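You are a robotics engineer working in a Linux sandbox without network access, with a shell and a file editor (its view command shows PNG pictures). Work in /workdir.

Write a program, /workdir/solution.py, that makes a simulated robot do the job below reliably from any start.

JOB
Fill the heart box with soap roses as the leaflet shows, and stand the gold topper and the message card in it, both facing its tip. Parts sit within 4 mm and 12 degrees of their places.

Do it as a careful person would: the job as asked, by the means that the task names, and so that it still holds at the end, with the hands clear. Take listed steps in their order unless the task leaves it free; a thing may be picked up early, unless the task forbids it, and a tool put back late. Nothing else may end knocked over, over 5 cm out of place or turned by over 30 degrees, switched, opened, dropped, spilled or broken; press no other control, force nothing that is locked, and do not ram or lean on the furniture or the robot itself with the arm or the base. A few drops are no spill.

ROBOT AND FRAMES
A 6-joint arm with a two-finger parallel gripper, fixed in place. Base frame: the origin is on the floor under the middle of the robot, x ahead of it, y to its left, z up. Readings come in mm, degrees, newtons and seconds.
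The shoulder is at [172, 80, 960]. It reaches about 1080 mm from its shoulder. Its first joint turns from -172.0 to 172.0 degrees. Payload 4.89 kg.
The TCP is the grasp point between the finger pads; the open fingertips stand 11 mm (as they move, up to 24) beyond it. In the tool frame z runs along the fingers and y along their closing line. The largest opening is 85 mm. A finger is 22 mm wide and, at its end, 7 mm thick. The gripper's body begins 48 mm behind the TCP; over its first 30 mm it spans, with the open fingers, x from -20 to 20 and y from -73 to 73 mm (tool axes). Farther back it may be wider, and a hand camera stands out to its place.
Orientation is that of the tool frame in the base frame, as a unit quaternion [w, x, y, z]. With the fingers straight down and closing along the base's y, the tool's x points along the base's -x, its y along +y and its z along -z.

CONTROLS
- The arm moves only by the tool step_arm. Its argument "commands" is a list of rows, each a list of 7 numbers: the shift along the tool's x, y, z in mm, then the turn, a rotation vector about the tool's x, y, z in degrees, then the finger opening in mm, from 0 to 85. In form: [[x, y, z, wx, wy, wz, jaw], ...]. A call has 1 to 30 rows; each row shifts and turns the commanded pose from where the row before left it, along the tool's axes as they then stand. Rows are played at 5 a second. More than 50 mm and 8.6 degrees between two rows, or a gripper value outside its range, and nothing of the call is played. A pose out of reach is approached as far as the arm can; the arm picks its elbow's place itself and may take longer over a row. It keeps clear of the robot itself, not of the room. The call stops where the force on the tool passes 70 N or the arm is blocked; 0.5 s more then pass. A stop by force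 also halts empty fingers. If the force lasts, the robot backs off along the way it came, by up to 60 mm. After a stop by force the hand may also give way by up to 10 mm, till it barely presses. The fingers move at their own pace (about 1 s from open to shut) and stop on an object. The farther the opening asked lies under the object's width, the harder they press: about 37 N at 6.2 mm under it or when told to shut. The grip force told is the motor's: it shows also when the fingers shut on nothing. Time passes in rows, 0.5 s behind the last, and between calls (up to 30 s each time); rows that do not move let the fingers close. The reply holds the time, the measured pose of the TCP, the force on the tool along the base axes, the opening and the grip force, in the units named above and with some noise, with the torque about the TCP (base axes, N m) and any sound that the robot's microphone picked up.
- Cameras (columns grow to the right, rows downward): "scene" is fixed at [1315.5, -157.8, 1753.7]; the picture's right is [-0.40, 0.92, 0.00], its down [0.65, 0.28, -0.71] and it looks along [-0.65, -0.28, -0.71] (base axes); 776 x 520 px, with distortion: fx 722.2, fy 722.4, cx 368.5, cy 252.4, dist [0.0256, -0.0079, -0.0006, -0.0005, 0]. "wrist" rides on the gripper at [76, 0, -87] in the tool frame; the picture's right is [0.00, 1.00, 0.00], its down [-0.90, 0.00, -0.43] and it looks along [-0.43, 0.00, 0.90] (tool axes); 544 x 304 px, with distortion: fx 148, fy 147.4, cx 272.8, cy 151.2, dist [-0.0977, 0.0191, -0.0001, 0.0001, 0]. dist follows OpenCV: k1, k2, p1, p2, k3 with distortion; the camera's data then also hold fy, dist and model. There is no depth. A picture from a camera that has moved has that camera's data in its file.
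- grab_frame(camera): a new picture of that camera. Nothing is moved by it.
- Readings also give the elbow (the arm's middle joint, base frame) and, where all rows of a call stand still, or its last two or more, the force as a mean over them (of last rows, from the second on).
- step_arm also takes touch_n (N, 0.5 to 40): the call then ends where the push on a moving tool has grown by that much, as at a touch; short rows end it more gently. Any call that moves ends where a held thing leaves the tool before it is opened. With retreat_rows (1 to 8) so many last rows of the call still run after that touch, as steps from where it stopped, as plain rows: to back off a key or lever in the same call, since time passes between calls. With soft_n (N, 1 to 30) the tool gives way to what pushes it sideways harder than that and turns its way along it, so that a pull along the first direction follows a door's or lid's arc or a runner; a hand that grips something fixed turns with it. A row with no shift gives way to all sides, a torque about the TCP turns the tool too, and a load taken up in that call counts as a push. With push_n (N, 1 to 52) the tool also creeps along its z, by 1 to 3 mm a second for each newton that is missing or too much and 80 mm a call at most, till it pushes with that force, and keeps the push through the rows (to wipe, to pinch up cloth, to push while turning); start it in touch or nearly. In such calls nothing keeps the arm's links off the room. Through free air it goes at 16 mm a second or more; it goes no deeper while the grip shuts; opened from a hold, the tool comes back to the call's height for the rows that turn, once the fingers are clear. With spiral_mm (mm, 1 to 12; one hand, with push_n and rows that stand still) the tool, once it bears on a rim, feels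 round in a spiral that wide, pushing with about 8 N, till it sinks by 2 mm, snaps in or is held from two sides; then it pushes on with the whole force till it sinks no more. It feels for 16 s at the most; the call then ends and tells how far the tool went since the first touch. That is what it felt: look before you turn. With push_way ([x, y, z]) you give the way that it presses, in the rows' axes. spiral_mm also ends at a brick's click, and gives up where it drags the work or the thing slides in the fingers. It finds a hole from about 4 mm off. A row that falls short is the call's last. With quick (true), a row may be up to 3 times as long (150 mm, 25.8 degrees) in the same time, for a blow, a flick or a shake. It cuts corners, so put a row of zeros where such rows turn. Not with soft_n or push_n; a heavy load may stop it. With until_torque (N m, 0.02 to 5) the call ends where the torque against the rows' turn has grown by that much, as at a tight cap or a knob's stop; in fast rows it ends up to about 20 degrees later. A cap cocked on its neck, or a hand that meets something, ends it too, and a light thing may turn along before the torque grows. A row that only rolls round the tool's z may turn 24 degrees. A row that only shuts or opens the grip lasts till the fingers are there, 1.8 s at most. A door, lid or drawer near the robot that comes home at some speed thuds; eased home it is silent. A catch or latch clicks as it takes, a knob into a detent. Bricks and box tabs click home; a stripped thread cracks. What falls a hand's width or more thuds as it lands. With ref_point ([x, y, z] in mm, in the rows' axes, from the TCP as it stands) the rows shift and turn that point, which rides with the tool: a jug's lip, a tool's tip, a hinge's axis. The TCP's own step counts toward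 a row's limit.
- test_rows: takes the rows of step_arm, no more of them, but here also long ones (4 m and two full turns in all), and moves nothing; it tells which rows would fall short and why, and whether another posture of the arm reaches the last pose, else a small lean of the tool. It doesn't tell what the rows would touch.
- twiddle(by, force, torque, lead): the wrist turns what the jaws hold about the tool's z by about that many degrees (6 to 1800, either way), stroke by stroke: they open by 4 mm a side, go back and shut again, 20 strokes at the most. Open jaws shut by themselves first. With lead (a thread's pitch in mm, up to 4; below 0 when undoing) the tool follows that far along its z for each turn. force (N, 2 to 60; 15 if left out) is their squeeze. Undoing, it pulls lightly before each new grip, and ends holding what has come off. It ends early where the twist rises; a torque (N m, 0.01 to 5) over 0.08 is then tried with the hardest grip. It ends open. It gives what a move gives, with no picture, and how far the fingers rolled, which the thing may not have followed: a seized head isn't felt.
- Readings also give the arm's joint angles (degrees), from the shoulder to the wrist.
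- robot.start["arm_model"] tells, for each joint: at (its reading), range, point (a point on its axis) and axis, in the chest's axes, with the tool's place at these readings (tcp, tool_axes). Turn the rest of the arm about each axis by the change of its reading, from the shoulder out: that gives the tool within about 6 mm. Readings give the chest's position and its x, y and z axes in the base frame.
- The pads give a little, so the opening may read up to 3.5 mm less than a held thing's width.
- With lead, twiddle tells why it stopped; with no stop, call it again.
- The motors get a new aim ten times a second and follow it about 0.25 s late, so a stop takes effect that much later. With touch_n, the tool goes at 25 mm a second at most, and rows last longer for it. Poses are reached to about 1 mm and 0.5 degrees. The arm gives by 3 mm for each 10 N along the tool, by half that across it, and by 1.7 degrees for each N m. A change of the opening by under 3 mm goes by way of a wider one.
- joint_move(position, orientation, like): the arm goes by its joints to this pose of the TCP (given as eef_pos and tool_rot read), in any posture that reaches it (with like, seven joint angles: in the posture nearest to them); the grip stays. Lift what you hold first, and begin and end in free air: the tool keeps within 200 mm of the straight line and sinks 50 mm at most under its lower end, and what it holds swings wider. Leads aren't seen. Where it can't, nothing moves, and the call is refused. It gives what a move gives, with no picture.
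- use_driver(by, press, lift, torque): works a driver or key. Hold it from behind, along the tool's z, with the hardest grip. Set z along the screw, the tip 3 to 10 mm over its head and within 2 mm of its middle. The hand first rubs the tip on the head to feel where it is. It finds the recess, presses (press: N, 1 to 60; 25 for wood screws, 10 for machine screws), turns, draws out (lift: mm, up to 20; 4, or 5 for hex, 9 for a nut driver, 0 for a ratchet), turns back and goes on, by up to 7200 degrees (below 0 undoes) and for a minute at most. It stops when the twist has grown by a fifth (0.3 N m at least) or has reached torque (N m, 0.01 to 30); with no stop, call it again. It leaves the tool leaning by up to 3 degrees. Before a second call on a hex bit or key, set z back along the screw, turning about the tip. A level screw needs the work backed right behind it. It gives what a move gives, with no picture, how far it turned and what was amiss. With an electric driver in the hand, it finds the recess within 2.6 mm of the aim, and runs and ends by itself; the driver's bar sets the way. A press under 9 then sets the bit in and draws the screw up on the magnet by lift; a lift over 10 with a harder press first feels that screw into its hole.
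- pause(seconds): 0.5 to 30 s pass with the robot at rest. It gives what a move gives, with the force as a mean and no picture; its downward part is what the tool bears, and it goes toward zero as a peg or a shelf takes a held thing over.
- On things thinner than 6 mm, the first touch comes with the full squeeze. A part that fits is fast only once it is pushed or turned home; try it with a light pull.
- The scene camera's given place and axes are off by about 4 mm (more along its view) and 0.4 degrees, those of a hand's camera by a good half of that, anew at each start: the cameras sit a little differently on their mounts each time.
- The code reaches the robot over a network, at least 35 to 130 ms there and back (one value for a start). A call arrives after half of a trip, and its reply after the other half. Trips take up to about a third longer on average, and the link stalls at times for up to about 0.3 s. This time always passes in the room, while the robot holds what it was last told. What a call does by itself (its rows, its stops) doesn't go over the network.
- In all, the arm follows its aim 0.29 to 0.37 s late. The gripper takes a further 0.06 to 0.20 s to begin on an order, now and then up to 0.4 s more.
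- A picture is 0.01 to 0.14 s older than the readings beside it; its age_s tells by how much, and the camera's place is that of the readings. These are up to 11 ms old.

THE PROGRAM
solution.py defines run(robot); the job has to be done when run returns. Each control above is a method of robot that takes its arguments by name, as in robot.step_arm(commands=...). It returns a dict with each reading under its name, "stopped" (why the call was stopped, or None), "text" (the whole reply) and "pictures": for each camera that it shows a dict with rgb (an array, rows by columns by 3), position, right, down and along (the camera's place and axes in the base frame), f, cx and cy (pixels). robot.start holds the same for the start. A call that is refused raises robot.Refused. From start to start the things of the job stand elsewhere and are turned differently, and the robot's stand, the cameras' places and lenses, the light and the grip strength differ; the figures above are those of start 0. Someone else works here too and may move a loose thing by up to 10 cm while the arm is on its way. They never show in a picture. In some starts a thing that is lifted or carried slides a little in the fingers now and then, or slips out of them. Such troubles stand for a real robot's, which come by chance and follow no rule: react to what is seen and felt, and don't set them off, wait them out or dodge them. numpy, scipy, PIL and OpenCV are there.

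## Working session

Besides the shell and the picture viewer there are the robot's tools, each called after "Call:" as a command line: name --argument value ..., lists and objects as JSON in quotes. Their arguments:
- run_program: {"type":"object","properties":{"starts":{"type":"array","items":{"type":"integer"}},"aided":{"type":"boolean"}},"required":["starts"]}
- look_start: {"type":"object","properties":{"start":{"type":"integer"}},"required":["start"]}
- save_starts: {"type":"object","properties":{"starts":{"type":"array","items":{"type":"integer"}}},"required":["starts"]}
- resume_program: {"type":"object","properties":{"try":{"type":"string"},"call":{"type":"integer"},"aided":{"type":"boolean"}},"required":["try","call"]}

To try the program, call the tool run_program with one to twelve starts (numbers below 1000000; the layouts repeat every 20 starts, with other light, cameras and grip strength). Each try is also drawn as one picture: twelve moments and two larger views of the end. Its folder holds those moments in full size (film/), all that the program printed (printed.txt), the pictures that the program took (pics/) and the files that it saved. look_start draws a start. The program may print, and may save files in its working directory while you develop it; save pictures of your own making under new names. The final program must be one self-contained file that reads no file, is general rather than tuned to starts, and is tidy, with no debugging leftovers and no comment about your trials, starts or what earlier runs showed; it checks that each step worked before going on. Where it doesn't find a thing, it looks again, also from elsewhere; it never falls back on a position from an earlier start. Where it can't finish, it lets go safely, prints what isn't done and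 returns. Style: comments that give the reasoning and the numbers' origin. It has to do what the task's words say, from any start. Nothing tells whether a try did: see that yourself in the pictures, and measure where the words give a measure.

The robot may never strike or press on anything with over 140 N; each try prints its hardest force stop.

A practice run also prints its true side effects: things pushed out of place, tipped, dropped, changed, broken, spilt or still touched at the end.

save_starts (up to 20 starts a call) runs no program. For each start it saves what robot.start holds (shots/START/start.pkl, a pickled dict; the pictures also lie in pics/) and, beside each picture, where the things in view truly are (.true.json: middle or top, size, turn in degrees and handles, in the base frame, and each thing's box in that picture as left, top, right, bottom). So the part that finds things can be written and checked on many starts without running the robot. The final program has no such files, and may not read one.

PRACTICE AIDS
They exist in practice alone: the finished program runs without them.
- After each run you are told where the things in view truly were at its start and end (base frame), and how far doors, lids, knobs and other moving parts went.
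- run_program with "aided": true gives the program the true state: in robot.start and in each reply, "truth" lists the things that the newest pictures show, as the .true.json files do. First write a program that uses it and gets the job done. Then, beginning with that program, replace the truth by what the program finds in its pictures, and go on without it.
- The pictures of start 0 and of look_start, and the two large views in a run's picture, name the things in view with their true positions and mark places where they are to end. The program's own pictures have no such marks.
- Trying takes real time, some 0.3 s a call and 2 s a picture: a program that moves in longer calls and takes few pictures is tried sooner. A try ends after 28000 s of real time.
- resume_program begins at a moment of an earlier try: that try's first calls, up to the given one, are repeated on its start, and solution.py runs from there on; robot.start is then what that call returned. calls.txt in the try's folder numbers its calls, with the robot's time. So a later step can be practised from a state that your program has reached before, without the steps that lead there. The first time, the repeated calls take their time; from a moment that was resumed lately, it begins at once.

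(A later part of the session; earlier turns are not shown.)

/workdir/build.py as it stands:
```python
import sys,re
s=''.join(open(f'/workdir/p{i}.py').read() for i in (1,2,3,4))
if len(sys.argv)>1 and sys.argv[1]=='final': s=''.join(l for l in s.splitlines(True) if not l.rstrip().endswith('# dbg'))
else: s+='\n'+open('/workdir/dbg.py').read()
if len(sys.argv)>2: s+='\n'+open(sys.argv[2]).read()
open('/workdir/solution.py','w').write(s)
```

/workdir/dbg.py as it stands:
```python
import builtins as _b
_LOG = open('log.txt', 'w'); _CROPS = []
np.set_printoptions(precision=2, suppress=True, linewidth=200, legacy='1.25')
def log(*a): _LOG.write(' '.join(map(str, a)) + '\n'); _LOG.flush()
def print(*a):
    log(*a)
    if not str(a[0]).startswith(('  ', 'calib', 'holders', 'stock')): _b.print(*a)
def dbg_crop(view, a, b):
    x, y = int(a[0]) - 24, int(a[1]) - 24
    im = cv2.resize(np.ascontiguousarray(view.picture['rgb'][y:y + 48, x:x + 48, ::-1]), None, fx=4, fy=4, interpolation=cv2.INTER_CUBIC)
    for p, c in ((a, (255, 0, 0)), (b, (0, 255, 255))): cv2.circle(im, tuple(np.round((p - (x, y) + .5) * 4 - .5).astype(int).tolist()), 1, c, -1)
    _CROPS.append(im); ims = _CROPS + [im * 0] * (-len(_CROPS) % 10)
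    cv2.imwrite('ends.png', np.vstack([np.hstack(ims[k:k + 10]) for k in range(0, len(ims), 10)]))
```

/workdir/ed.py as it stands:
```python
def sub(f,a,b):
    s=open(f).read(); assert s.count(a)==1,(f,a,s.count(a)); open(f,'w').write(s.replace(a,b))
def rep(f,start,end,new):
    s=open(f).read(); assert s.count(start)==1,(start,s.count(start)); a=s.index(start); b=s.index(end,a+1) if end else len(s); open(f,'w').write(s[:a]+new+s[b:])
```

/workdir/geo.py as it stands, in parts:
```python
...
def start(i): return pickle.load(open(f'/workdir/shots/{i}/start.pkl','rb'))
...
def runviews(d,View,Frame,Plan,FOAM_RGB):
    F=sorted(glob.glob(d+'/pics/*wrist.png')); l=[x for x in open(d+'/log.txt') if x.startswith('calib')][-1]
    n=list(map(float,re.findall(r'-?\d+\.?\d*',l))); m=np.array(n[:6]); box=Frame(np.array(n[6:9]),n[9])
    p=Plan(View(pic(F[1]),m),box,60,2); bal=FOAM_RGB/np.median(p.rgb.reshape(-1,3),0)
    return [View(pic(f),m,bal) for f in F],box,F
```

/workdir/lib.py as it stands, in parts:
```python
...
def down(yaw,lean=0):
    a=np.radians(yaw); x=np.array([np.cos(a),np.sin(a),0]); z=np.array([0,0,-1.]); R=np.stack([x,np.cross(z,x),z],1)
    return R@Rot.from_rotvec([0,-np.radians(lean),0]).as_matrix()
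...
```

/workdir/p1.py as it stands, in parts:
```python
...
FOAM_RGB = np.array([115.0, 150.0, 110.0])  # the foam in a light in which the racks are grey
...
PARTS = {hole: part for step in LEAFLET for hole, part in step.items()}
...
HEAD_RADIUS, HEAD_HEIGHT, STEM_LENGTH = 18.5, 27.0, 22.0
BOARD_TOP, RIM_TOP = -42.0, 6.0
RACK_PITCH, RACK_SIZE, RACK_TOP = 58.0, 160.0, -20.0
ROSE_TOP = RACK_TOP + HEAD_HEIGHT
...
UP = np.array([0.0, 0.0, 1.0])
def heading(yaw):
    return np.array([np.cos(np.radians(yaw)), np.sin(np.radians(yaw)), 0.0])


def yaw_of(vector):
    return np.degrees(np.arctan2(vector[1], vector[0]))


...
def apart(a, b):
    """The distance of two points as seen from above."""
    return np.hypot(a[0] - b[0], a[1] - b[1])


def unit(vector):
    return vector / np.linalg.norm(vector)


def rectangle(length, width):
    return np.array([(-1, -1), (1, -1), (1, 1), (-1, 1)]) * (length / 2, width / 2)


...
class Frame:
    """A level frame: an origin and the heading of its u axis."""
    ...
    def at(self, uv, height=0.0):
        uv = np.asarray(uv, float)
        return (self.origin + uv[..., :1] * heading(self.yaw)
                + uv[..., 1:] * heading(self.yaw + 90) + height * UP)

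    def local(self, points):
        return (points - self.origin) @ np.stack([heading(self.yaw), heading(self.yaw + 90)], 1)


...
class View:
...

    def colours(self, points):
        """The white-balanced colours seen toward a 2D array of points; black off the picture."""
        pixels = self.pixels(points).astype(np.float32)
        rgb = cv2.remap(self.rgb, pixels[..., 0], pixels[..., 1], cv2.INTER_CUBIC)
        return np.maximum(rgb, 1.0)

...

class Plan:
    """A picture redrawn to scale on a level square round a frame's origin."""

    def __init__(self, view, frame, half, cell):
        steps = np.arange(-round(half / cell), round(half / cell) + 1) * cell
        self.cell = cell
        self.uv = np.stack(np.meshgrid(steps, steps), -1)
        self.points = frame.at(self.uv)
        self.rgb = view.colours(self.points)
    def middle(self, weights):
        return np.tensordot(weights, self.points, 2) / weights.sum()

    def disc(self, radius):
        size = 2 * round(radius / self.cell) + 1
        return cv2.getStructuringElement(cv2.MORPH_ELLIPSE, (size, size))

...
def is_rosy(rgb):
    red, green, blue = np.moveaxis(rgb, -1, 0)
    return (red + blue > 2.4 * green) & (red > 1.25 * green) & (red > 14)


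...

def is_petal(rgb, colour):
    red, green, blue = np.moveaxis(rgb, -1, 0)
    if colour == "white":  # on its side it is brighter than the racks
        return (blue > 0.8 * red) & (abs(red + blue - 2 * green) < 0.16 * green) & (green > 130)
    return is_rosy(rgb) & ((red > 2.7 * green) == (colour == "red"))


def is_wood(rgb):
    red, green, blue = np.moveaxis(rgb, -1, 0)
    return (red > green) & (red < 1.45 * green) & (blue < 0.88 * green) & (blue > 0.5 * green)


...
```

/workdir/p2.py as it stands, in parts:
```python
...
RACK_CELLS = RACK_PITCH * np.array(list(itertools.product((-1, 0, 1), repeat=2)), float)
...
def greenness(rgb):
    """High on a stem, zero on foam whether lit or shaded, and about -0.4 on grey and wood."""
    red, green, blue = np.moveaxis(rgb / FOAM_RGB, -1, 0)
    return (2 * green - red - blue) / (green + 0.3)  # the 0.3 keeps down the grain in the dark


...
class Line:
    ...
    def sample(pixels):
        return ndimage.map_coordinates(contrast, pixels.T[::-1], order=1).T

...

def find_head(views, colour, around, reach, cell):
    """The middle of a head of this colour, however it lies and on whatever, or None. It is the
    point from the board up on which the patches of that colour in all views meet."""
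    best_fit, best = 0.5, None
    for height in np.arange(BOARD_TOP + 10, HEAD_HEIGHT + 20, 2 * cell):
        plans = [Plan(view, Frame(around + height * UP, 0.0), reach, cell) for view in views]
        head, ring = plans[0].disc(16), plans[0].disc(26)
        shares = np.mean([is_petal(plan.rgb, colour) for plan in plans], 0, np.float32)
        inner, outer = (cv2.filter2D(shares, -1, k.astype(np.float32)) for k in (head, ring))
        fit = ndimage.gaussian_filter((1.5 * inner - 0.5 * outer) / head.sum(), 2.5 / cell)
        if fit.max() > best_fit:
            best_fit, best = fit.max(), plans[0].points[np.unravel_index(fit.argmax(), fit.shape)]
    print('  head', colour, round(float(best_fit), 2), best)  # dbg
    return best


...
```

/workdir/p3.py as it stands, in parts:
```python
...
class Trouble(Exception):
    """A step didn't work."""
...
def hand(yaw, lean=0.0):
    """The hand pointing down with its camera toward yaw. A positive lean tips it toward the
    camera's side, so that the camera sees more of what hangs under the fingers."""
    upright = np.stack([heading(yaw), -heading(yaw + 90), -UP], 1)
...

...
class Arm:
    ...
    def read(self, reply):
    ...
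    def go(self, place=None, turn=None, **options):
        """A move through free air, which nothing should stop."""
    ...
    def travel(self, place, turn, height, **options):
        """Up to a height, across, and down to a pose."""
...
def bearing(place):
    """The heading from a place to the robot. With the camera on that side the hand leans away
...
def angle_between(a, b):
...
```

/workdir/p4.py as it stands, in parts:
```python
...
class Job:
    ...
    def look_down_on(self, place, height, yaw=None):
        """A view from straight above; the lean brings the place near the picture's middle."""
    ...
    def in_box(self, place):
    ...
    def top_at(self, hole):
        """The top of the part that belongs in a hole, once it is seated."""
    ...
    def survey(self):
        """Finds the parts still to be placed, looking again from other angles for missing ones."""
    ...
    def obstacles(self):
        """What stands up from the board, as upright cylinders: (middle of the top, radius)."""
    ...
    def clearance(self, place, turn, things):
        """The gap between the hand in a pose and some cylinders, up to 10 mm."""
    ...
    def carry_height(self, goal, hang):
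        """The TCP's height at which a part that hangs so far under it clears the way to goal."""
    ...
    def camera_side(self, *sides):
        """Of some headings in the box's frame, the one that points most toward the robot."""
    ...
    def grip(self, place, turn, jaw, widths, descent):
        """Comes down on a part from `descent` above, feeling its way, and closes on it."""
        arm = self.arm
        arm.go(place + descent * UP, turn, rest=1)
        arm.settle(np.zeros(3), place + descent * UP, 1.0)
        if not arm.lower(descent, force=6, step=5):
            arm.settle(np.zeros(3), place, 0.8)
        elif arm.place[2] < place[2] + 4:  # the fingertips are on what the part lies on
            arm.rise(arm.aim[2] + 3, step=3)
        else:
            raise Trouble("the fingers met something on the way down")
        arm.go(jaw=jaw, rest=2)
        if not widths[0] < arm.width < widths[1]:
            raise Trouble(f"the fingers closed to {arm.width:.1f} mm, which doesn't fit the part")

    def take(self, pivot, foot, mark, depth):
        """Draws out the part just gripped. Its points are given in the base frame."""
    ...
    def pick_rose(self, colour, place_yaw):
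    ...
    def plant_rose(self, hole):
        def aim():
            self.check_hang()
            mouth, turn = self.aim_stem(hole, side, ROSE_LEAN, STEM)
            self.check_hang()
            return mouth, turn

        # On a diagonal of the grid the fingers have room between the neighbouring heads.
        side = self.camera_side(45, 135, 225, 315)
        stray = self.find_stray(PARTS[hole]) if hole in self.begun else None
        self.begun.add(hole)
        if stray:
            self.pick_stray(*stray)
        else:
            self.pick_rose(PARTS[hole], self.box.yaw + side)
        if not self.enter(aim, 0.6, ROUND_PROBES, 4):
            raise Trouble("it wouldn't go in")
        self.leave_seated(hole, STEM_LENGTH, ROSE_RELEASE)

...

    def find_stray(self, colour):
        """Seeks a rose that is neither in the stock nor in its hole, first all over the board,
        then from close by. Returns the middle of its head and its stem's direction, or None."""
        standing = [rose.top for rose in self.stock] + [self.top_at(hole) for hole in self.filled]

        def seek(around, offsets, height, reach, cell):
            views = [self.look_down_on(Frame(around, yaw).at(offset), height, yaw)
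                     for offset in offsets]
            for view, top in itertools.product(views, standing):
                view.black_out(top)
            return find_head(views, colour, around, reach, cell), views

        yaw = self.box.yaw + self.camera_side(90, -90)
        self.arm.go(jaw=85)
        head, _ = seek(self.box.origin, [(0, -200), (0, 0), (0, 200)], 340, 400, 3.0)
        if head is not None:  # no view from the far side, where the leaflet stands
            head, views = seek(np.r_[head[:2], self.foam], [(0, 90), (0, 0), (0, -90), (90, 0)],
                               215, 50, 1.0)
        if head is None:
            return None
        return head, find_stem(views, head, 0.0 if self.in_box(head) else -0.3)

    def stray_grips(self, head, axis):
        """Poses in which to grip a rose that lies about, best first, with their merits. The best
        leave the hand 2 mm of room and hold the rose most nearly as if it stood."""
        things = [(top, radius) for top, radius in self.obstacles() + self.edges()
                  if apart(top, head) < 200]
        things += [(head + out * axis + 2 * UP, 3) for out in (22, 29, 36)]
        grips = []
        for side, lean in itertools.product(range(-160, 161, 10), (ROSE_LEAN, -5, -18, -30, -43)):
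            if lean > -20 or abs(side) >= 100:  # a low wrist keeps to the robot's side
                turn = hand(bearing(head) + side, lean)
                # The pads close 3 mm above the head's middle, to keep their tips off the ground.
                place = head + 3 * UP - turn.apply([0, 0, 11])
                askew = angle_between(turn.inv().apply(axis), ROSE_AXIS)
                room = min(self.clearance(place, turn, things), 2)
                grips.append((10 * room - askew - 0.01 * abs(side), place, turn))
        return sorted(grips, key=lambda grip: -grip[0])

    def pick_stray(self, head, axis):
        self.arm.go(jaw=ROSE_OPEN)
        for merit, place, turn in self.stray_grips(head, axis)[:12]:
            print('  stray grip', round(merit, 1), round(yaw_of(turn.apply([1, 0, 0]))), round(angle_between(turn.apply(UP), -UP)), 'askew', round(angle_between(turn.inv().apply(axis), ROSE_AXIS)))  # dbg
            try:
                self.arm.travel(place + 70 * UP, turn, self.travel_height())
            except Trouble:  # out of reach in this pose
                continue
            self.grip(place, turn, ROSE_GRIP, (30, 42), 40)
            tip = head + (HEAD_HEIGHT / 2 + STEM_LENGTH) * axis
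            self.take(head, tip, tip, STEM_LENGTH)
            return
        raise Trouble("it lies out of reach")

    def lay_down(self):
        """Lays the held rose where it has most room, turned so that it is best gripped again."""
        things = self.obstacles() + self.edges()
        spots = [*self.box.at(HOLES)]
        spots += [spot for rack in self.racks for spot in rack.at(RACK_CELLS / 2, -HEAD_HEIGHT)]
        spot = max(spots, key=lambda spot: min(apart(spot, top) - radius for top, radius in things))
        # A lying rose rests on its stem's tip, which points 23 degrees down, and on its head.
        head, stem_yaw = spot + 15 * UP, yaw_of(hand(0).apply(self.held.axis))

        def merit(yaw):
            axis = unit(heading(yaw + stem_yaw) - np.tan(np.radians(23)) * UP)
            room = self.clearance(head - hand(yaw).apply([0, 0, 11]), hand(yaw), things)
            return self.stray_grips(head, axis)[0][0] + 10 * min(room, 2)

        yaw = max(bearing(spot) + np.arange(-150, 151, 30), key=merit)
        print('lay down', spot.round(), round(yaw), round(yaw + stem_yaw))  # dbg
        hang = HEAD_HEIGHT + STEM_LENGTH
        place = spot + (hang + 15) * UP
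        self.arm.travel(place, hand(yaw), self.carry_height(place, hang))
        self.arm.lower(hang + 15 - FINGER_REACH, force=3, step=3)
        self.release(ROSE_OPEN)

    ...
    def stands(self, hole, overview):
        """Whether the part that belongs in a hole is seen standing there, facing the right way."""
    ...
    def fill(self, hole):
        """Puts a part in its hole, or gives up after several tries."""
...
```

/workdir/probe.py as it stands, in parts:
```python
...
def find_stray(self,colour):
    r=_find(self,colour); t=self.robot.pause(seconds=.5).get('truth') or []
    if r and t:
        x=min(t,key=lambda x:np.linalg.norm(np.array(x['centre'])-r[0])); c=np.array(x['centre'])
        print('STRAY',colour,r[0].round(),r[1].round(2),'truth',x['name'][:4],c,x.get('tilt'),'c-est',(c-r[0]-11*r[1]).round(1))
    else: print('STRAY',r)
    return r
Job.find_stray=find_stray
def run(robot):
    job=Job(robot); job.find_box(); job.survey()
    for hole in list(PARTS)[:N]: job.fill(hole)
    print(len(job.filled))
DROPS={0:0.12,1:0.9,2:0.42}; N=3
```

View /workdir/v/s.png

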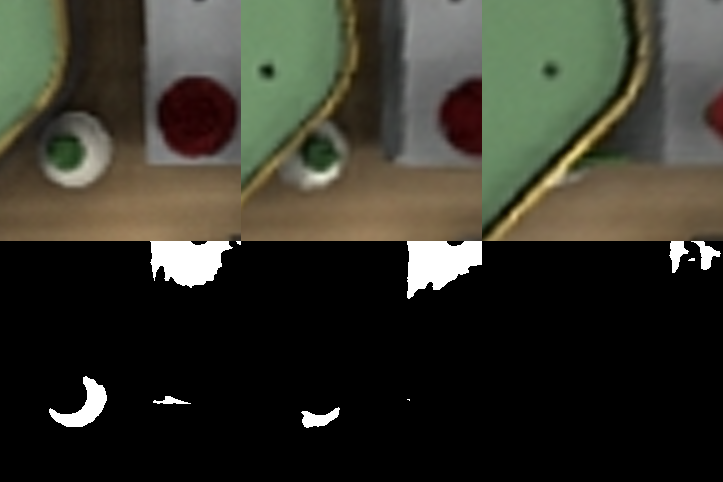

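```bash
cd /workdir && cat > e6.py <<'E'
from ed import *
rep('p1.py','    def colours(self','class Plan:','''    def sample(self, image, points):
        """What an image of the picture's size holds toward a 2D array of points; 0 off it."""
        pixels = self.pixels(points).astype(np.float32)
        return cv2.remap(image, pixels[..., 0], pixels[..., 1], cv2.INTER_CUBIC)

    def colours(self, points):
        return np.maximum(self.sample(self.rgb, points), 1.0)

    def covered_by(self, corners):
        """The pixels that a convex body covers."""
        hull = cv2.convexHull(self.pixels(corners).round().astype(np.int32))
        return cv2.fillConvexPoly(np.zeros(self.rgb.shape[:2], np.uint8), hull, 1) > 0


''')
rep('p1.py','def is_petal(','def is_wood(','')
rep('p2.py','def find_head(',None,'''def stray_marks(view, colour, standing, racks):
    """Where a picture shows petals of this colour, and where a stem or its cup, leaving out
    the standing roses whose tops are given."""
    red, green, blue = np.moveaxis(view.rgb, -1, 0)
    stem = greenness(view.rgb) > 0.15
    if colour == "white":  # on a rack, which is as grey, only its brighter side tells
        petals = (blue > 0.8 * red) & (abs(red + blue - 2 * green) < 0.16 * green) & (green > 55)
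        for rack in racks:
            corners = rectangle(RACK_SIZE + 6, RACK_SIZE + 6)
            on_rack = petals & view.covered_by(np.vstack(
                [rack.at(corners, level - ROSE_TOP) for level in (RACK_TOP, BOARD_TOP)]))
            if on_rack.any():
                petals &= ~on_rack | (green > 1.2 * np.median(green[on_rack]))
    else:
        petals = is_rosy(view.rgb) & ((red > 2.7 * green) == (colour == "red"))
    marks = np.stack([petals, stem], -1).astype(np.float32)
    # A head's outline, with 2 mm to spare, and the cup under it.
    rose = np.array([radius * heading(yaw) - under * UP for yaw in range(0, 360, 30)
                     for under, radius in ((0, 20.5), (12, 20.5), (HEAD_HEIGHT, 11))])
    for top in standing:
        marks[view.covered_by(top + rose)] = 0
    return marks


def find_head(views, marks, plan, allowed):
    """The middle of a stray head, however it lies and on whatever, and how well it fits. It is
    the point, from the board up, on which the marks of all views meet."""
    def within(radius, shares):  # the marked area round each cell, in units of a head's
        area = cv2.filter2D(shares, -1, plan.disc(radius).astype(np.float32))
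        return area / plan.disc(16).sum()

    fits = []
    for height in np.arange(BOARD_TOP + 8, HEAD_HEIGHT + 20, 2 * plan.cell):
        points = plan.points + height * UP
        petals, stem = np.mean([view.sample(mark, points) for view, mark in zip(views, marks)],
                               0).transpose(2, 0, 1)
        # The cup may cover part of the head. Stem and cup together are a fifth of its size.
        fit = (1.5 * within(16, petals) - 0.5 * within(26, petals) + 0.5 * within(16, stem)
               + 1.5 * np.minimum(within(34, stem), 0.15))
        fit = ndimage.gaussian_filter(fit, 2.5 / plan.cell) * allowed
        fits.append((fit.max(), points[np.unravel_index(fit.argmax(), fit.shape)]))
    return max(fits, key=lambda fit: fit[0])


def find_stem(views, head, ground):
    """The direction of a stray rose's stem, or None. ground: the greenness of what it lies on."""
    axes = np.array([np.sin(tilt) * heading(yaw) - np.cos(tilt) * UP
                     for yaw in range(0, 360, 6) for tilt in np.radians(range(35, 180, 8))])
    stems, fit = head + axes[:, None] * np.linspace(20, 34, 8)[:, None], 0
    for view in views:
        aside = np.cross(axes, head - view.eye)[:, None]
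        aside *= 7 / np.linalg.norm(aside, axis=-1, keepdims=True)
        stem, left, right = (np.maximum(greenness(view.colours(stems + side * aside)), ground)
                             for side in (0, -1, 1))
        fit = fit + (stem - (left + right) / 2).mean(1) / len(views)
    print('  stem', round(float(fit.max()), 3), round(yaw_of(axes[fit.argmax()])), round(np.degrees(np.arccos(-axes[fit.argmax()][2]))))  # dbg
    return axes[fit.argmax()] if fit.max() > 0.08 else None
''')
P='p4.py'
rep(P,'    def find_stray(','    def stray_grips(','''    def seek_head(self, colour, around, offsets, height, reach, cell):
        """Seeks a stray head near a point, in views from several offsets (toward the robot, and
        across). Returns how well it fits, its middle and the views."""
        yaw = self.box.yaw + self.camera_side(90, -90)
        views = [self.look_down_on(Frame(around, yaw).at(offset), height, yaw) for offset in offsets]
        standing = [rose.top for rose in self.stock] + [self.top_at(hole) for hole in self.filled]
        marks = [stray_marks(view, colour, standing, self.racks) for view in views]
        plan = Plan(views[0], Frame(around, 0.0), reach, cell)
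        # It lies near the box or a rack, not on the leaflet, and not where something stands.
        cells = np.moveaxis(plan.points, -1, 0)
        allowed = np.any([apart(cells, near.origin) < 160 for near in [self.box, *self.racks]], 0)
        for top, radius in self.obstacles():
            allowed &= apart(cells, top) > radius + 4
        fit, head = find_head(views, marks, plan, allowed)
        print('  head', colour, round(float(fit), 2), head)  # dbg
        return fit, head, views

    def find_stray(self, colour):
        """Seeks a rose that is neither in the stock nor in its hole, first all over the board,
        then from close by. Returns the middle of its head and its stem's direction, or None."""
        self.arm.go(jaw=85)
        fit, head, _ = self.seek_head(colour, self.box.origin, [(0, -200), (0, 0), (0, 200)],
                                      340, 420, 3.0)
        if fit > 0.25:  # no view from the far side, where the leaflet stands
            fit, head, views = self.seek_head(colour, np.r_[head[:2], self.foam],
                                              [(0, 90), (0, 0), (0, -90), (90, 0)], 215, 60, 1.0)
        if fit < 0.35:
            return None
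        axis = find_stem(views, head, 0.0 if self.in_box(head) else -0.3)
        if axis is None:  # it is hidden under the head; but a white patch may be anything
            return None if colour == "white" and fit < 0.7 else (head, -UP)
        return head, axis

''')
sub(P,'''                # The pads close 3 mm above the head's middle, to keep their tips off the ground.
                place = head + 3 * UP - turn.apply([0, 0, 11])
''','''                # The pads close on the widest part, 2 mm high to keep their tips off the ground.
                place = head - 2.5 * axis + 2 * UP - turn.apply([0, 0, 11])
''')
sub(P,"self.take(head, tip, tip, STEM_LENGTH)","self.take(head - 2.5 * axis, tip, tip, STEM_LENGTH)")
sub(P,"place[2] + 4:  # the fingertips","place[2] + 7:  # the fingertips")
rep(P,'        # A lying rose rests on','        hang = HEAD','''        head = spot + 15 * UP
        # A lying rose rests on its head and on its stem's tip, which points 23 degrees down.
        stem_yaws = np.arange(0, 360, 30)
        merits = [self.stray_grips(head, unit(heading(yaw) - np.tan(np.radians(23)) * UP))[0][0]
                  for yaw in stem_yaws]

        def merit(turn):  # let go with its stem pointing up, it would come to stand on its head
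            axis = turn.apply(self.held.axis)
            room = self.clearance(head - turn.apply([0, 0, 11]), turn, things)
            return (np.interp(yaw_of(axis), stem_yaws, merits, period=360) + 10 * min(room, 2)
                    - 2 * abs(angle_between(axis, -UP) - 67))

        turn = max((hand(bearing(spot) + side, lean)
                    for side in range(-150, 151, 15) for lean in (0, 30)), key=merit)
        print('lay down', spot.round(), round(yaw_of(turn.apply([1, 0, 0]))), turn.apply(self.held.axis))  # dbg
''')
sub(P,"self.arm.travel(place, hand(yaw), self.carry_height(place, hang))","self.arm.travel(place, turn, self.carry_height(place, hang))")
E
python3 e6.py; sed -n '/def lay_down/,/self.release/p' p4.py
```

```text
    def lay_down(self):
        """Lays the held rose where it has most room, turned so that it is best gripped again."""
        things = self.obstacles() + self.edges()
        spots = [*self.box.at(HOLES)]
        spots += [spot for rack in self.racks for spot in rack.at(RACK_CELLS / 2, -HEAD_HEIGHT)]
        spot = max(spots, key=lambda spot: min(apart(spot, top) - radius for top, radius in things))
        head = spot + 15 * UP
        # A lying rose rests on its head and on its stem's tip, which points 23 degrees down.
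        stem_yaws = np.arange(0, 360, 30)
        merits = [self.stray_grips(head, unit(heading(yaw) - np.tan(np.radians(23)) * UP))[0][0]
                  for yaw in stem_yaws]

        def merit(turn):  # let go with its stem pointing up, it would come to stand on its head
            axis = turn.apply(self.held.axis)
            room = self.clearance(head - turn.apply([0, 0, 11]), turn, things)
            return (np.interp(yaw_of(axis), stem_yaws, merits, period=360) + 10 * min(room, 2)
                    - 2 * abs(angle_between(axis, -UP) - 67))

        turn = max((hand(bearing(spot) + side, lean)
                    for side in range(-150, 151, 15) for lean in (0, 30)), key=merit)
        print('lay down', spot.round(), round(yaw_of(turn.apply([1, 0, 0]))), turn.apply(self.held.axis))  # dbg
        hang = HEAD_HEIGHT + STEM_LENGTH
        place = spot + (hang + 15) * UP
        self.arm.travel(place, turn, self.carry_height(place, hang))
        self.arm.lower(hang + 15 - FINGER_REACH, force=3, step=3)
        self.release(ROSE_OPEN)
```

```bash
cd /workdir && python3 - <<'E'
from ed import *
sub('p4.py','''        turn = max((hand(bearing(spot) + side, lean)
                    for side in range(-150, 151, 15) for lean in (0, 30)), key=merit)
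''','''        turns = [hand(bearing(spot) + side) for side in range(-150, 151, 15)]
        turns += [hand(bearing(spot) + side, 30) for side in range(-120, 121, 15)]
        turn = max(turns, key=merit)
''')
sub('probe.py','DROPS={0:0.12,1:0.9,2:0.42}; N=3','DROPS={0:0.12,1:0.42,2:0.1,3:0.3,4:0.7,5:0.97}; N=6')
E
python3 build.py dev probe.py
```

```text
(no output)
```

Call:
run_program --starts '[3]' --aided true

```text
start 3: the program ran to its end; ended at 1167 s after 1064 calls; force stops 0; side effects: rose pink on the floor; picture: runs/019_start3/film.png
truly, at the start (base frame, mm): red soap rose middle [700.0, -580.0, 776.0], turned 180.0 degrees; red soap rose middle [816.0, -580.0, 776.0], turned 180.0 degrees; red soap rose middle [758.0, -522.0, 776.0], turned 180.0 degrees; pink soap rose middle [758.0, -580.0, 776.0], turned 180.0 degrees; red soap rose middle [700.0, -464.0, 776.0], turned 180.0 degrees; pink soap rose middle [816.0, -522.0, 776.0], turned 180.0 degrees; red soap rose middle [816.0, -464.0, 776.0], turned 180.0 degrees; red soap rose middle [262.0, -580.0, 776.0], turned 180.0 degrees; pink soap rose middle [320.0, -580.0, 776.0], turned 180.0 degrees; white soap rose middle [700.0, -522.0, 776.0], turned 180.0 degrees; pink soap rose middle [262.0, -522.0, 776.0], turned 180.0 degrees; red soap rose middle [204.0, -580.0, 776.0], turned 180.0 degrees; red soap rose middle [204.0, -522.0, 776.0], turned 180.0 degrees; pink soap rose middle [262.0, -464.0, 776.0], turned 180.0 degrees; red soap rose middle [320.0, -464.0, 776.0], turned 180.0 degrees; red soap rose middle [204.0, -464.0, 776.0], turned 180.0 degrees
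truly, at the end (base frame, mm): red soap rose middle [700.0, -580.0, 776.0], turned 180.0 degrees; red soap rose middle [816.0, -580.0, 776.0], turned -180.0 degrees; red soap rose middle [758.0, -522.0, 776.0], turned 180.0 degrees; pink soap rose middle [726.0, -555.0, 785.0], turned -174.0 degrees; red soap rose middle [700.0, -464.0, 776.0], turned 180.0 degrees; pink soap rose middle [461.0, -485.0, 796.0], turned 180.0 degrees; red soap rose middle [816.0, -464.0, 776.0], turned 180.0 degrees; red soap rose middle [262.0, -580.0, 776.0], turned -180.0 degrees; pink soap rose middle [556.0, -531.0, 796.0], turned -179.0 degrees; white soap rose middle [442.0, -535.0, 805.0], turned 113.0 degrees; pink soap rose middle [555.0, -484.0, 796.0], turned -180.0 degrees; red soap rose middle [204.0, -580.0, 776.0], turned -180.0 degrees; red soap rose middle [204.0, -522.0, 776.0], turned 180.0 degrees; red soap rose middle [320.0, -464.0, 776.0], turned -180.0 degrees; red soap rose middle [204.0, -464.0, 776.0], turned 180.0 degrees; gold heart topper middle [735.0, -380.0, 802.0], turned 180.0 degrees
ay down
TROUBLE at [ 521.9 -469.   817.2] None
STRAY pink [ 517. -476.  804.] [-0.02  0.16  0.99] truth whit [ 516. -473.  818.] 180 c-est [-0.7  1.6  2.8]
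the pink rose +47 mm across and +0 mm toward the tip: it hangs askew in the fingers
TROUBLE at [ 512.7 -480.2  843.8] [ 516.77 -472.06  839.41]
lay down [ 462. -531.  794.] -140 [-0.63 -0.74  0.25]
STRAY None
DROP 2 [ 728. -573.  889.]
the pink rose -47 mm across and -47 mm toward the tip: test
TROUBLE at [ 727.8 -571.   887.7] [ 759.11 -579.95  752.35]
the pink rose -47 mm across and -47 mm toward the tip: a place to look from is out of reach
TROUBLE at [ 724.8 -620.4  923.7] None
the pink rose -47 mm across and -47 mm toward the tip: a place to look from is out of reach
TROUBLE at [ 722.4 -615.7  923.5] None
the pink rose -47 mm across and -47 mm toward the tip: a place to look from is out of reach
TROUBLE at [ 723.5 -620.2  922.5] None
the pink rose -47 mm across and -47 mm toward the tip: a place to look from is out of reach
TROUBLE at [ 724.7 -618.8  926. ] None
the pink rose -47 mm across and -47 mm toward the tip: a place to look from is out of reach
TROUBLE at [ 722.1 -620.7  923.3] None
the pink rose -47 mm across and -47 mm toward the tip: a place to look from is out of reach
TROUBLE at [ 722.4 -620.6  924.6] None
the pink rose -47 mm across and -47 mm toward the tip: a place to look from is out of reach
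TROUBLE at [ 721.6 -617.2  920.7] None
binds [-0.4 -0.4 -0.7] [-0.04  0.02  0.01]
the pink rose +0 mm across and +47 mm toward the tip: no pink rose was found
TROUBLE at [ 459.2 -482.8  855.1] None
the pink rose +0 mm across and +47 mm toward the tip: a place to look from is out of reach
TROUBLE at [ 726.5 -617.4  923.5] None
the pink rose +0 mm across and +47 mm toward the tip: a place to look from is out of reach
TROUBLE at [ 724.  -620.3  923.6] None
the pink rose +0 mm across and +47 mm toward the tip: a place to look from is out of reach
TROUBLE at [ 724.8 -619.2  922.4] None
the pink rose +0 mm across and +47 mm toward the tip: a place to look from is out of reach
TROUBLE at [ 724.1 -620.   921.8] None
the pink rose +0 mm across and +47 mm toward the tip: a place to look from is out of reach
TROUBLE at [ 724.  -619.7  922.1] None
the pink rose +0 mm across and +47 mm toward the tip: a place to look from is out of reach
TROUBLE at [ 724.2 -619.7  919.3] None
the pink rose +0 mm across and +47 mm toward the tip: a place to look from is out of reach
TROUBLE at [ 723.7 -618.3  921.3] None
3
```

```bash
cd /workdir && grep -v "TROUBLE" runs/019_start3/log.txt | grep -E "^(DROP|STRAY|the |lay|  head|  stem|  stray|  body|enter|seat|pressed|  foot)" | sed 's/ mm across and/,/; s/ mm toward the tip//' | cut -c1-130 | head -64
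```

```text
DROP 0 [ 675. -514.  879.]
the white rose +0, +0: test
  head white 0.5 [ 641.82 -448.52  760.35]
  head white 0.73 [ 640.82 -448.52  760.35]
  stem 0.359 -150 171
STRAY white [ 641. -449.  760.] [-0.14 -0.08  0.99] truth whit [ 639. -452.  772.] 180 c-est [-0.3 -2.6  0.8]
  stray grip -141.4 -148 5 askew 153
the white rose +0, +0: it hangs askew in the fingers
lay down [ 510. -485.  794.] -119 [-0.34 -0.6   0.72]
  head white 0.77 [ 518.47 -472.52  796.35]
  head white 0.8 [ 516.47 -472.52  796.35]
  stem 0.224 144 179
STRAY white [ 516. -473.  796.] [-0.01  0.01  1.  ] truth whit [ 517. -473.  818.] 180 c-est [ 0.7 -0.6 10.7]
  stray grip -104.8 -138 43 askew 124
the white rose +0, +0: the fingers met something on the way down
  head white 0.78 [ 516.03 -472.88  796.35]
  head white 0.8 [ 517.03 -472.88  796.35]
  stem 0.217 180 163
STRAY white [ 517. -473.  796.] [-0.29  0.    0.96] truth whit [ 517. -473.  818.] 180 c-est [ 3.2 -0.1 11.1]
  stray grip -91.8 -138 43 askew 111
the white rose +0, +0: the fingers met something on the way down
  head white 0.79 [ 515.63 -472.94  796.35]
  head white 0.8 [ 516.63 -472.94  796.35]
  stem 0.215 180 163
STRAY white [ 517. -473.  796.] [-0.29  0.    0.96] truth whit [ 517. -473.  818.] 180 c-est [ 3.6 -0.1 11.1]
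  stray grip -91.8 -138 43 askew 111
the white rose +0, +0: the fingers met something on the way down
  head white 0.79 [ 515.58 -472.74  796.35]
  head white 0.8 [ 516.58 -472.74  796.35]
  stem 0.222 180 163
STRAY white [ 517. -473.  796.] [-0.29  0.    0.96] truth whit [ 517. -473.  818.] 180 c-est [ 3.6 -0.3 11.1]
  stray grip -91.8 -138 43 askew 111
the white rose +0, +0: the fingers met something on the way down
  head white 0.77 [ 515.67 -472.8   796.35]
  head white 0.8 [ 516.67 -472.8   796.35]
  stem 0.222 180 163
STRAY white [ 517. -473.  796.] [-0.29  0.    0.96] truth whit [ 517. -473.  818.] 180 c-est [ 3.5 -0.2 11.1]
  stray grip -91.8 -138 43 askew 111
the white rose +0, +0: the fingers met something on the way down
  head white 0.79 [ 515.68 -472.71  796.35]
  head white 0.8 [ 516.68 -472.71  796.35]
  stem 0.214 180 163
STRAY white [ 517. -473.  796.] [-0.29  0.    0.96] truth whit [ 517. -473.  818.] 180 c-est [ 3.5 -0.3 11.1]
  stray grip -91.8 -138 43 askew 111
the white rose +0, +0: the fingers met something on the way down
  body 0.395
  foot moved [ 0.31 -0.16 -0.07]
DROP 1 [ 381. -468.  888.]
the pink rose +47, +0: test
  head pink 0.34 [ 518.09 -472.34  814.35]
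  head pink 0.36 [ 516.09 -475.34  802.35]
  stem 0.237 102 171
STRAY pink [ 516. -475.  802.] [-0.03  0.15  0.99] truth whit [ 516. -473.  818.] 180 c-est [0.3 0.7 4.8]
  stray grip -103.0 22 43 askew 122
the pink rose +47, +0: the fingers met something on the way down
  head pink 0.35 [ 518.29 -472.43  814.35]
  head pink 0.36 [ 516.29 -474.43  802.35]
  stem 0.329 144 179
STRAY pink [ 516. -474.  802.] [-0.01  0.01  1.  ] truth whit [ 516. -473.  818.] 180 c-est [-0.1  1.3  4.7]
  stray grip -104.8 -138 43 askew 124
the pink rose +47, +0: the fingers met something on the way down
  head pink 0.34 [ 517.85 -472.33  820.35]
  head pink 0.36 [ 516.85 -476.33  804.35]
  stem 0.271 96 171
```

```bash
cd /workdir && cat > e7.py <<'E'
from ed import *
P='p4.py'
rep(P,'    def seek_head(','        standing = [rose.top','''    def ground(self, place):
        """The level of the foam, the rack or the board under a place."""
        on_rack = any(abs(rack.local(place)).max() < RACK_SIZE / 2 for rack in self.racks)
        return self.foam + (0 if self.in_box(place) else RACK_TOP if on_rack else BOARD_TOP)

    def seek_head(self, colour, around, offsets, height, reach, cell):
        """Seeks a stray head near a frame's origin, looking down from several points of that
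        frame. Returns how well it fits, its middle and the views."""
        views = []
        for offset in offsets:
            with suppress(Trouble):
                views.append(self.look_down_on(around.at(offset), height, around.yaw))
        if len(views) < 2:
            raise Trouble("the places to look from are out of reach")
''')
sub(P,"Plan(views[0], Frame(around, 0.0), reach, cell)","Plan(views[0], around, reach, cell)")
rep(P,'        fit, head, _ = self.seek_head','    def stray_grips(','''        around = Frame(self.box.origin, self.box.yaw + self.camera_side(90, -90))
        fit, head, _ = self.seek_head(colour, around, [(0, -200), (0, 0), (0, 200)], 340, 420, 3)
        if fit > 0.25:  # no view from the far side, where the leaflet stands
            around = Frame(np.r_[head[:2], self.foam], bearing(head))
            fit, head, views = self.seek_head(
                colour, around, [(30, 90), (20, 0), (30, -90), (110, 0)], 215, 60, 1)
        if fit < 0.45:  # a head in plain view gives 0.7 and more
            return None
        axis = find_stem(views, head, 0.0 if self.in_box(head) else -0.3)
        if axis is None:  # it is hidden under the head; but a white patch may be anything
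            if colour == "white" and fit < 0.7:
                return None
            axis = -UP
        # Seen along its axis, a head shows its rim, which is 6 mm from its middle.
        head = head + 6 * axis[2] ** 2 * axis
        return np.r_[head[:2], max(head[2], self.ground(head) + HEAD_HEIGHT / 2)], axis

''')
sub('dbg.py',"('  ', 'calib', 'holders', 'stock')","('  ', 'calib', 'holders', 'stock', 'TROUBLE', 'lay')")
sub('probe.py','DROPS={0:0.12,1:0.42,2:0.1,3:0.3,4:0.7,5:0.97}; N=6','DROPS={0:0.12,1:0.1,2:0.1,3:0.25,4:0.7,5:0.97}; N=6')
sub('probe.py','''[:N]: job.fill(hole)''','''[:N]:
        job.fill(hole)
        if hole not in job.filled: break''')
sub('probe.py',"print('STRAY',colour","log('STRAY',colour")
sub('probe.py',"def run(robot):","describe=lambda hole: PARTS[hole]\ndef run(robot):")
E
python3 e7.py; python3 build.py dev probe.py; cat > st.sh <<'E'
grep -E "^(DROP|STRAY|lay|  head|  stem|  stray|enter|seat|pressed|white|pink|red|the )" $1/log.txt | cut -c1-130
E
```

```text
(no output)
```

Call:
run_program --starts '[3]' --aided true

```text
start 3: the program ran to its end; ended at 285 s after 294 calls; force stops 0; side effects: none; picture: runs/020_start3/film.png
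truly, at the start (base frame, mm): red soap rose middle [700.0, -580.0, 776.0], turned 180.0 degrees; red soap rose middle [816.0, -580.0, 776.0], turned 180.0 degrees; red soap rose middle [758.0, -522.0, 776.0], turned 180.0 degrees; pink soap rose middle [758.0, -580.0, 776.0], turned 180.0 degrees; red soap rose middle [700.0, -464.0, 776.0], turned 180.0 degrees; pink soap rose middle [816.0, -522.0, 776.0], turned 180.0 degrees; red soap rose middle [816.0, -464.0, 776.0], turned 180.0 degrees; red soap rose middle [262.0, -580.0, 776.0], turned 180.0 degrees; pink soap rose middle [320.0, -580.0, 776.0], turned 180.0 degrees; white soap rose middle [700.0, -522.0, 776.0], turned 180.0 degrees; pink soap rose middle [262.0, -522.0, 776.0], turned 180.0 degrees; red soap rose middle [204.0, -580.0, 776.0], turned 180.0 degrees; red soap rose middle [204.0, -522.0, 776.0], turned 180.0 degrees; pink soap rose middle [262.0, -464.0, 776.0], turned 180.0 degrees; red soap rose middle [320.0, -464.0, 776.0], turned 180.0 degrees; red soap rose middle [204.0, -464.0, 776.0], turned 180.0 degrees
truly, at the end (base frame, mm): red soap rose middle [700.0, -580.0, 776.0], turned -180.0 degrees; red soap rose middle [816.0, -580.0, 776.0], turned -180.0 degrees; red soap rose middle [758.0, -522.0, 776.0], turned -180.0 degrees; pink soap rose middle [758.0, -580.0, 776.0], turned -180.0 degrees; red soap rose middle [700.0, -464.0, 776.0], turned 178.0 degrees; pink soap rose middle [816.0, -522.0, 776.0], turned -180.0 degrees; red soap rose middle [816.0, -464.0, 776.0], turned -180.0 degrees; red soap rose middle [262.0, -580.0, 776.0], turned -180.0 degrees; pink soap rose middle [320.0, -580.0, 776.0], turned -180.0 degrees; white soap rose middle [656.0, -478.0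, 772.0], turned 19.0 degrees; pink soap rose middle [262.0, -522.0, 776.0], turned -180.0 degrees; red soap rose middle [204.0, -580.0, 776.0], turned -180.0 degrees; red soap rose middle [204.0, -522.0, 776.0], turned -180.0 degrees; pink soap rose middle [262.0, -464.0, 776.0], turned -180.0 degrees; red soap rose middle [320.0, -464.0, 776.0], turned -180.0 degrees; red soap rose middle [204.0, -464.0, 776.0], turned -180.0 degrees
DROP 0 [ 676. -515.  879.]
white: test
STRAY None
white: no white rose was found
STRAY None
white: no white rose was found
STRAY None
white: no white rose was found
STRAY None
white: no white rose was found
STRAY None
white: no white rose was found
STRAY None
white: no white rose was found
STRAY None
white: no white rose was found
0
```

```bash
cd /workdir && sh st.sh runs/020_start3 | head -9; python3 - <<'E'
import cv2,glob,numpy as np
F=sorted(glob.glob('/workdir/runs/020_start3/pics/*wrist.png'))
i=[k for k,f in enumerate(F) if f.replace('wrist','scene').replace(f[-13:-10],'%03d'%(int(f[-13:-10])+1)) in glob.glob('/workdir/runs/020_start3/pics/*scene.png')][0]
ims=[cv2.imread(f)[:220,110:434] for f in F[i+2:i+8]]; print([f[-13:-10] for f in F[i+2:i+8]])
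cv2.imwrite('/workdir/v/s.png',cv2.resize(np.vstack([np.hstack(ims[:3]),np.hstack(ims[3:])]),None,fx=1.3,fy=1.3,interpolation=cv2.INTER_CUBIC))
E
```

```text
DROP 0 [ 676. -515.  879.]
white: test
  head white 0.46 [ 689.65 -544.94  778.4 ]
  head white 0.54 [ 690.56 -542.89  774.4 ]
  stem 0.021 150 91
STRAY None
white: no white rose was found
  head white 0.48 [ 689.96 -544.71  778.4 ]
  head white 0.53 [ 690.86 -542.67  774.4 ]
['061', '064', '068', '073', '078', '083']
```

View /workdir/v/s.png

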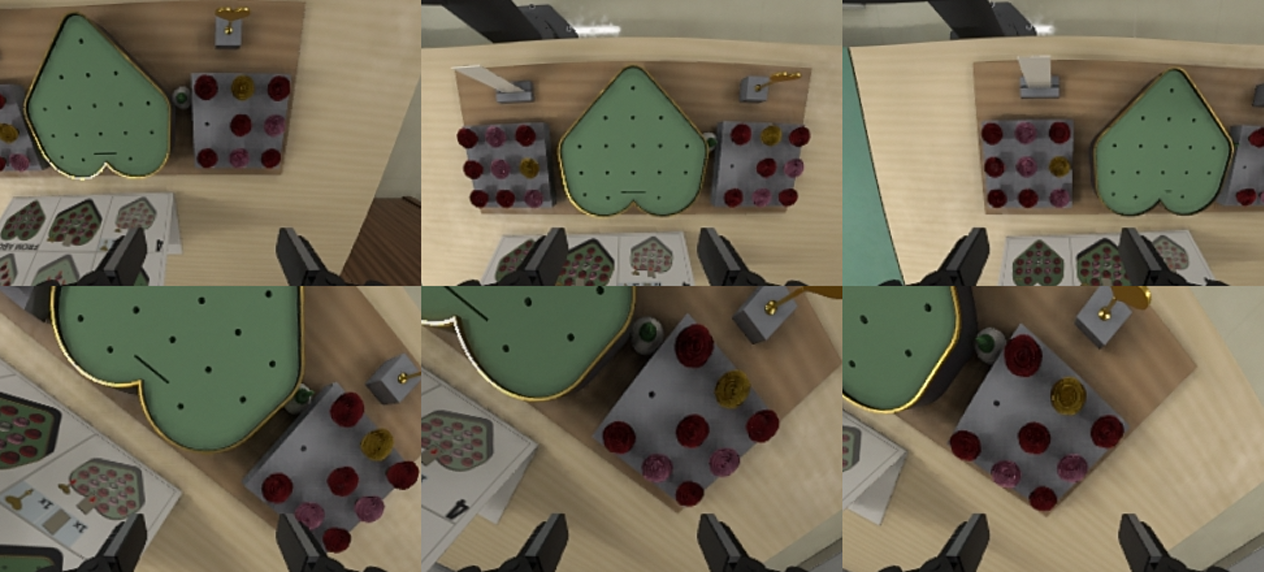

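```bash
cd /workdir && cat > e8.py <<'E'
from ed import *
P='p4.py'
sub('p2.py','''    if colour == "white":  # on a rack, which is as grey, only its brighter side tells
''','''    if colour == "white":
        # On a rack, which is as grey, only its brighter side tells; and so many things are grey
        # that only what lies within a head's width (25 pixels from close by) of a stem counts.
''')
sub('p2.py','''                petals &= ~on_rack | (green > 1.2 * np.median(green[on_rack]))
''','''                petals &= ~on_rack | (green > 1.2 * np.median(green[on_rack]))
        petals &= ndimage.distance_transform_edt(~stem) < 25
''')
sub('p2.py','''    stem = greenness(view.rgb) > 0.15
''','''    # A head's outline, with 2 mm to spare, and the cup under it.
    rose = np.array([radius * heading(yaw) - under * UP for yaw in range(0, 360, 30)
                     for under, radius in ((0, 20.5), (12, 20.5), (HEAD_HEIGHT, 11))])
    free = np.ones(red.shape, bool)
    for top in standing:
        free &= ~view.covered_by(top + rose)
    stem = ndimage.binary_opening((greenness(view.rgb) > 0.15) & free, np.ones((2, 2)))
''')
rep('p2.py','    marks = np.stack([petals, stem]','def find_head(','''    return np.stack([petals & free, stem], -1).astype(np.float32)


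''')
sub(P,"self.look_down_on(around.at(offset), height, around.yaw)","self.look_down_on(around.at(offset), height)")
sub(P,'''[(0, -200), (0, 0), (0, 200)], 340, 420, 3)
        if fit > 0.25:  # no view from the far side, where the leaflet stands
            around = Frame(np.r_[head[:2], self.foam], bearing(head))
            fit, head, views = self.seek_head(
                colour, around, [(30, 90), (20, 0), (30, -90), (110, 0)], 215, 60, 1)
''','''[(0, -160), (0, 0), (0, 160)], 340, 420, 3)
        if fit > 0.25:  # no view from the far side, where the leaflet stands
            around = Frame(np.r_[head[:2], self.foam], around.yaw)
            fit, head, views = self.seek_head(
                colour, around, [(30, 70), (0, 0), (30, -70), (100, 0)], 215, 60, 1)
''')
sub(P,'''        if axis is None:  # it is hidden under the head; but a white patch may be anything
            if colour == "white" and fit < 0.7:
                return None
            axis = -UP
''','')
sub('p2.py','''stem, or None. ground: the greenness of what it lies on."""''','''stem. ground: the greenness of what it lies on. Where
    none shows, it is taken to be hidden under the head."""''')
sub('p2.py','if fit.max() > 0.08 else None','if fit.max() > 0.08 else -UP')
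sub(P,'''        self.begun.add(hole)
        if stray:
            self.pick_stray(*stray)
        else:
            self.pick_rose(''','''        if stray:
            self.pick_stray(*stray)
        else:
            if hole in self.begun:  # it may have dropped back into a rack
                self.survey()
            self.begun.add(hole)
            self.pick_rose(''')
E
python3 e8.py; python3 build.py; cat > w1.py <<'E'
from geo import *
exec(''.join(open(f'p{i}.py').read() for i in (1,2,3)))
V,box,F=runviews('runs/020_start3',View,Frame,Plan,FOAM_RGB)
racks=[Frame(np.array([x,-522,801.]),0) for x in (262,758)]
st=[t for r in racks for t in r.at(RACK_CELLS) if apart(t,(700,-522))>5]
ims=[]
for v,f in zip(V,F):
    if f[-13:-10] in ('061','064','068','073','078','083'):
        m=stray_marks(v,'white',st,racks); im=v.rgb[...,::-1]*.5; im[...,2]+=m[...,0]*150; im[...,1]+=m[...,1]*200
        ims.append(im[:220,110:434].clip(0,255).astype(np.uint8))
cv2.imwrite('v/s.png',cv2.resize(np.vstack([np.hstack(ims[:3]),np.hstack(ims[3:])]),None,fx=1.2,fy=1.2))
E
python3 w1.py;  python3 build.py dev probe.py
```

```text
(no output)
```

View /workdir/v/s.png

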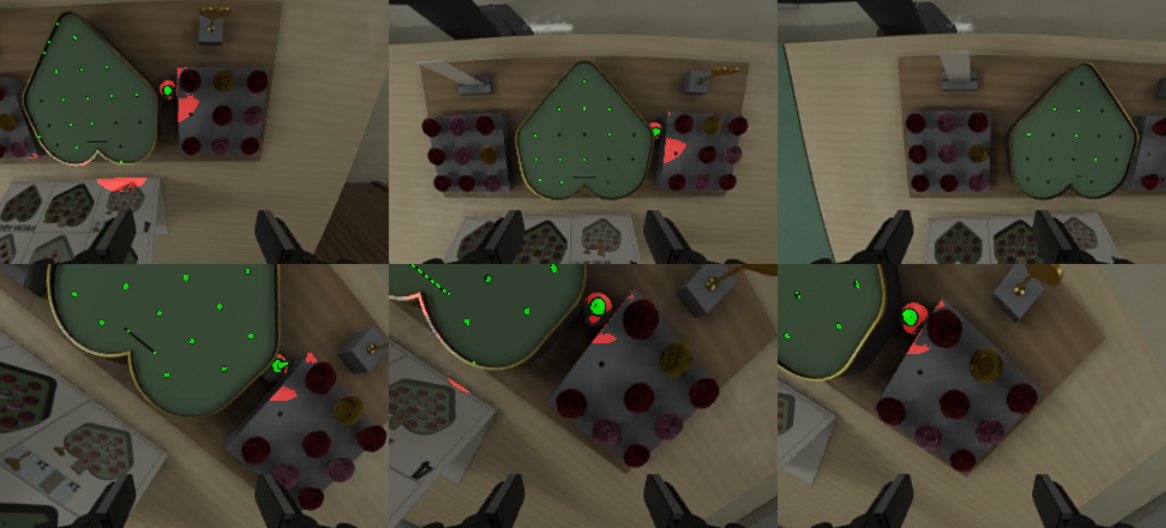

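```bash
cd /workdir && cat > e9.py <<'E'
from ed import *
rep('p2.py','def stray_marks(','def find_head(','''def stray_marks(view, colour, standing, racks, scale):
    """Where a picture shows petals of this colour, and where a stem or its cup, leaving out
    the standing roses whose tops are given. scale: pixels to a mm."""
    red, green, blue = np.moveaxis(view.rgb, -1, 0)
    # A head's outline, with 2 mm to spare, and the cup under it.
    rose = np.array([radius * heading(yaw) - under * UP for yaw in range(0, 360, 30)
                     for under, radius in ((0, 20.5), (12, 20.5), (HEAD_HEIGHT, 11))])
    free = np.ones(red.shape, bool)
    for top in standing:
        free &= ~view.covered_by(top + rose)
    labels, _ = ndimage.label((greenness(view.rgb) > 0.15) & free)
    # The holes in the foam are as green, but cover under 40 square mm.
    stem = (labels > 0) & (np.bincount(labels.ravel())[labels] > 60 * scale ** 2)
    if colour == "white":
        # So many things are grey that only what lies by a stem counts, and on a rack only what
        # is brighter than the rack itself.
        petals = (blue > 0.8 * red) & (abs(red + blue - 2 * green) < 0.16 * green) & (green > 55)
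        corners = rectangle(RACK_SIZE + 6, RACK_SIZE + 6)
        for rack in racks:
            on_rack = petals & view.covered_by(np.vstack(
                [rack.at(corners, level - ROSE_TOP) for level in (RACK_TOP, BOARD_TOP)]))
            if on_rack.any():
                petals &= ~on_rack | (green > np.percentile(green[on_rack], 90))
        petals &= ndimage.distance_transform_edt(~stem) < 28 * scale
    else:
        petals = is_rosy(view.rgb) & ((red > 2.7 * green) == (colour == "red"))
    return np.stack([petals & free, stem], -1).astype(np.float32)


''')
sub('p4.py',"marks = [stray_marks(view, colour, standing, self.racks) for view in views]","""scale = views[0].lens[0, 0] / height
        marks = [stray_marks(view, colour, standing, self.racks, scale) for view in views]""")
sub('probe.py','DROPS={0:0.12,1:0.1,2:0.1,3:0.25,4:0.7,5:0.97}; N=6','DROPS={}; N=6')
sub('probe.py',"    job=Job(robot);","    DROPS.update({0:0.12,1:0.1,2:0.1,3:0.25,4:0.7,5:0.97} if abs(robot.start['pictures']['scene']['f']-F3)<.01 else {0:-0.15,1:-0.1,2:0.6,3:0.85,4:0.8,5:0.05})\n    job=Job(robot);")
import pickle
open('probe.py','a').write('F3=%r\n'%pickle.load(open('shots/3/start.pkl','rb'))['pictures']['scene']['f'])
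E
python3 e9.py; python3 build.py dev probe.py
```

```text
(no output)
```

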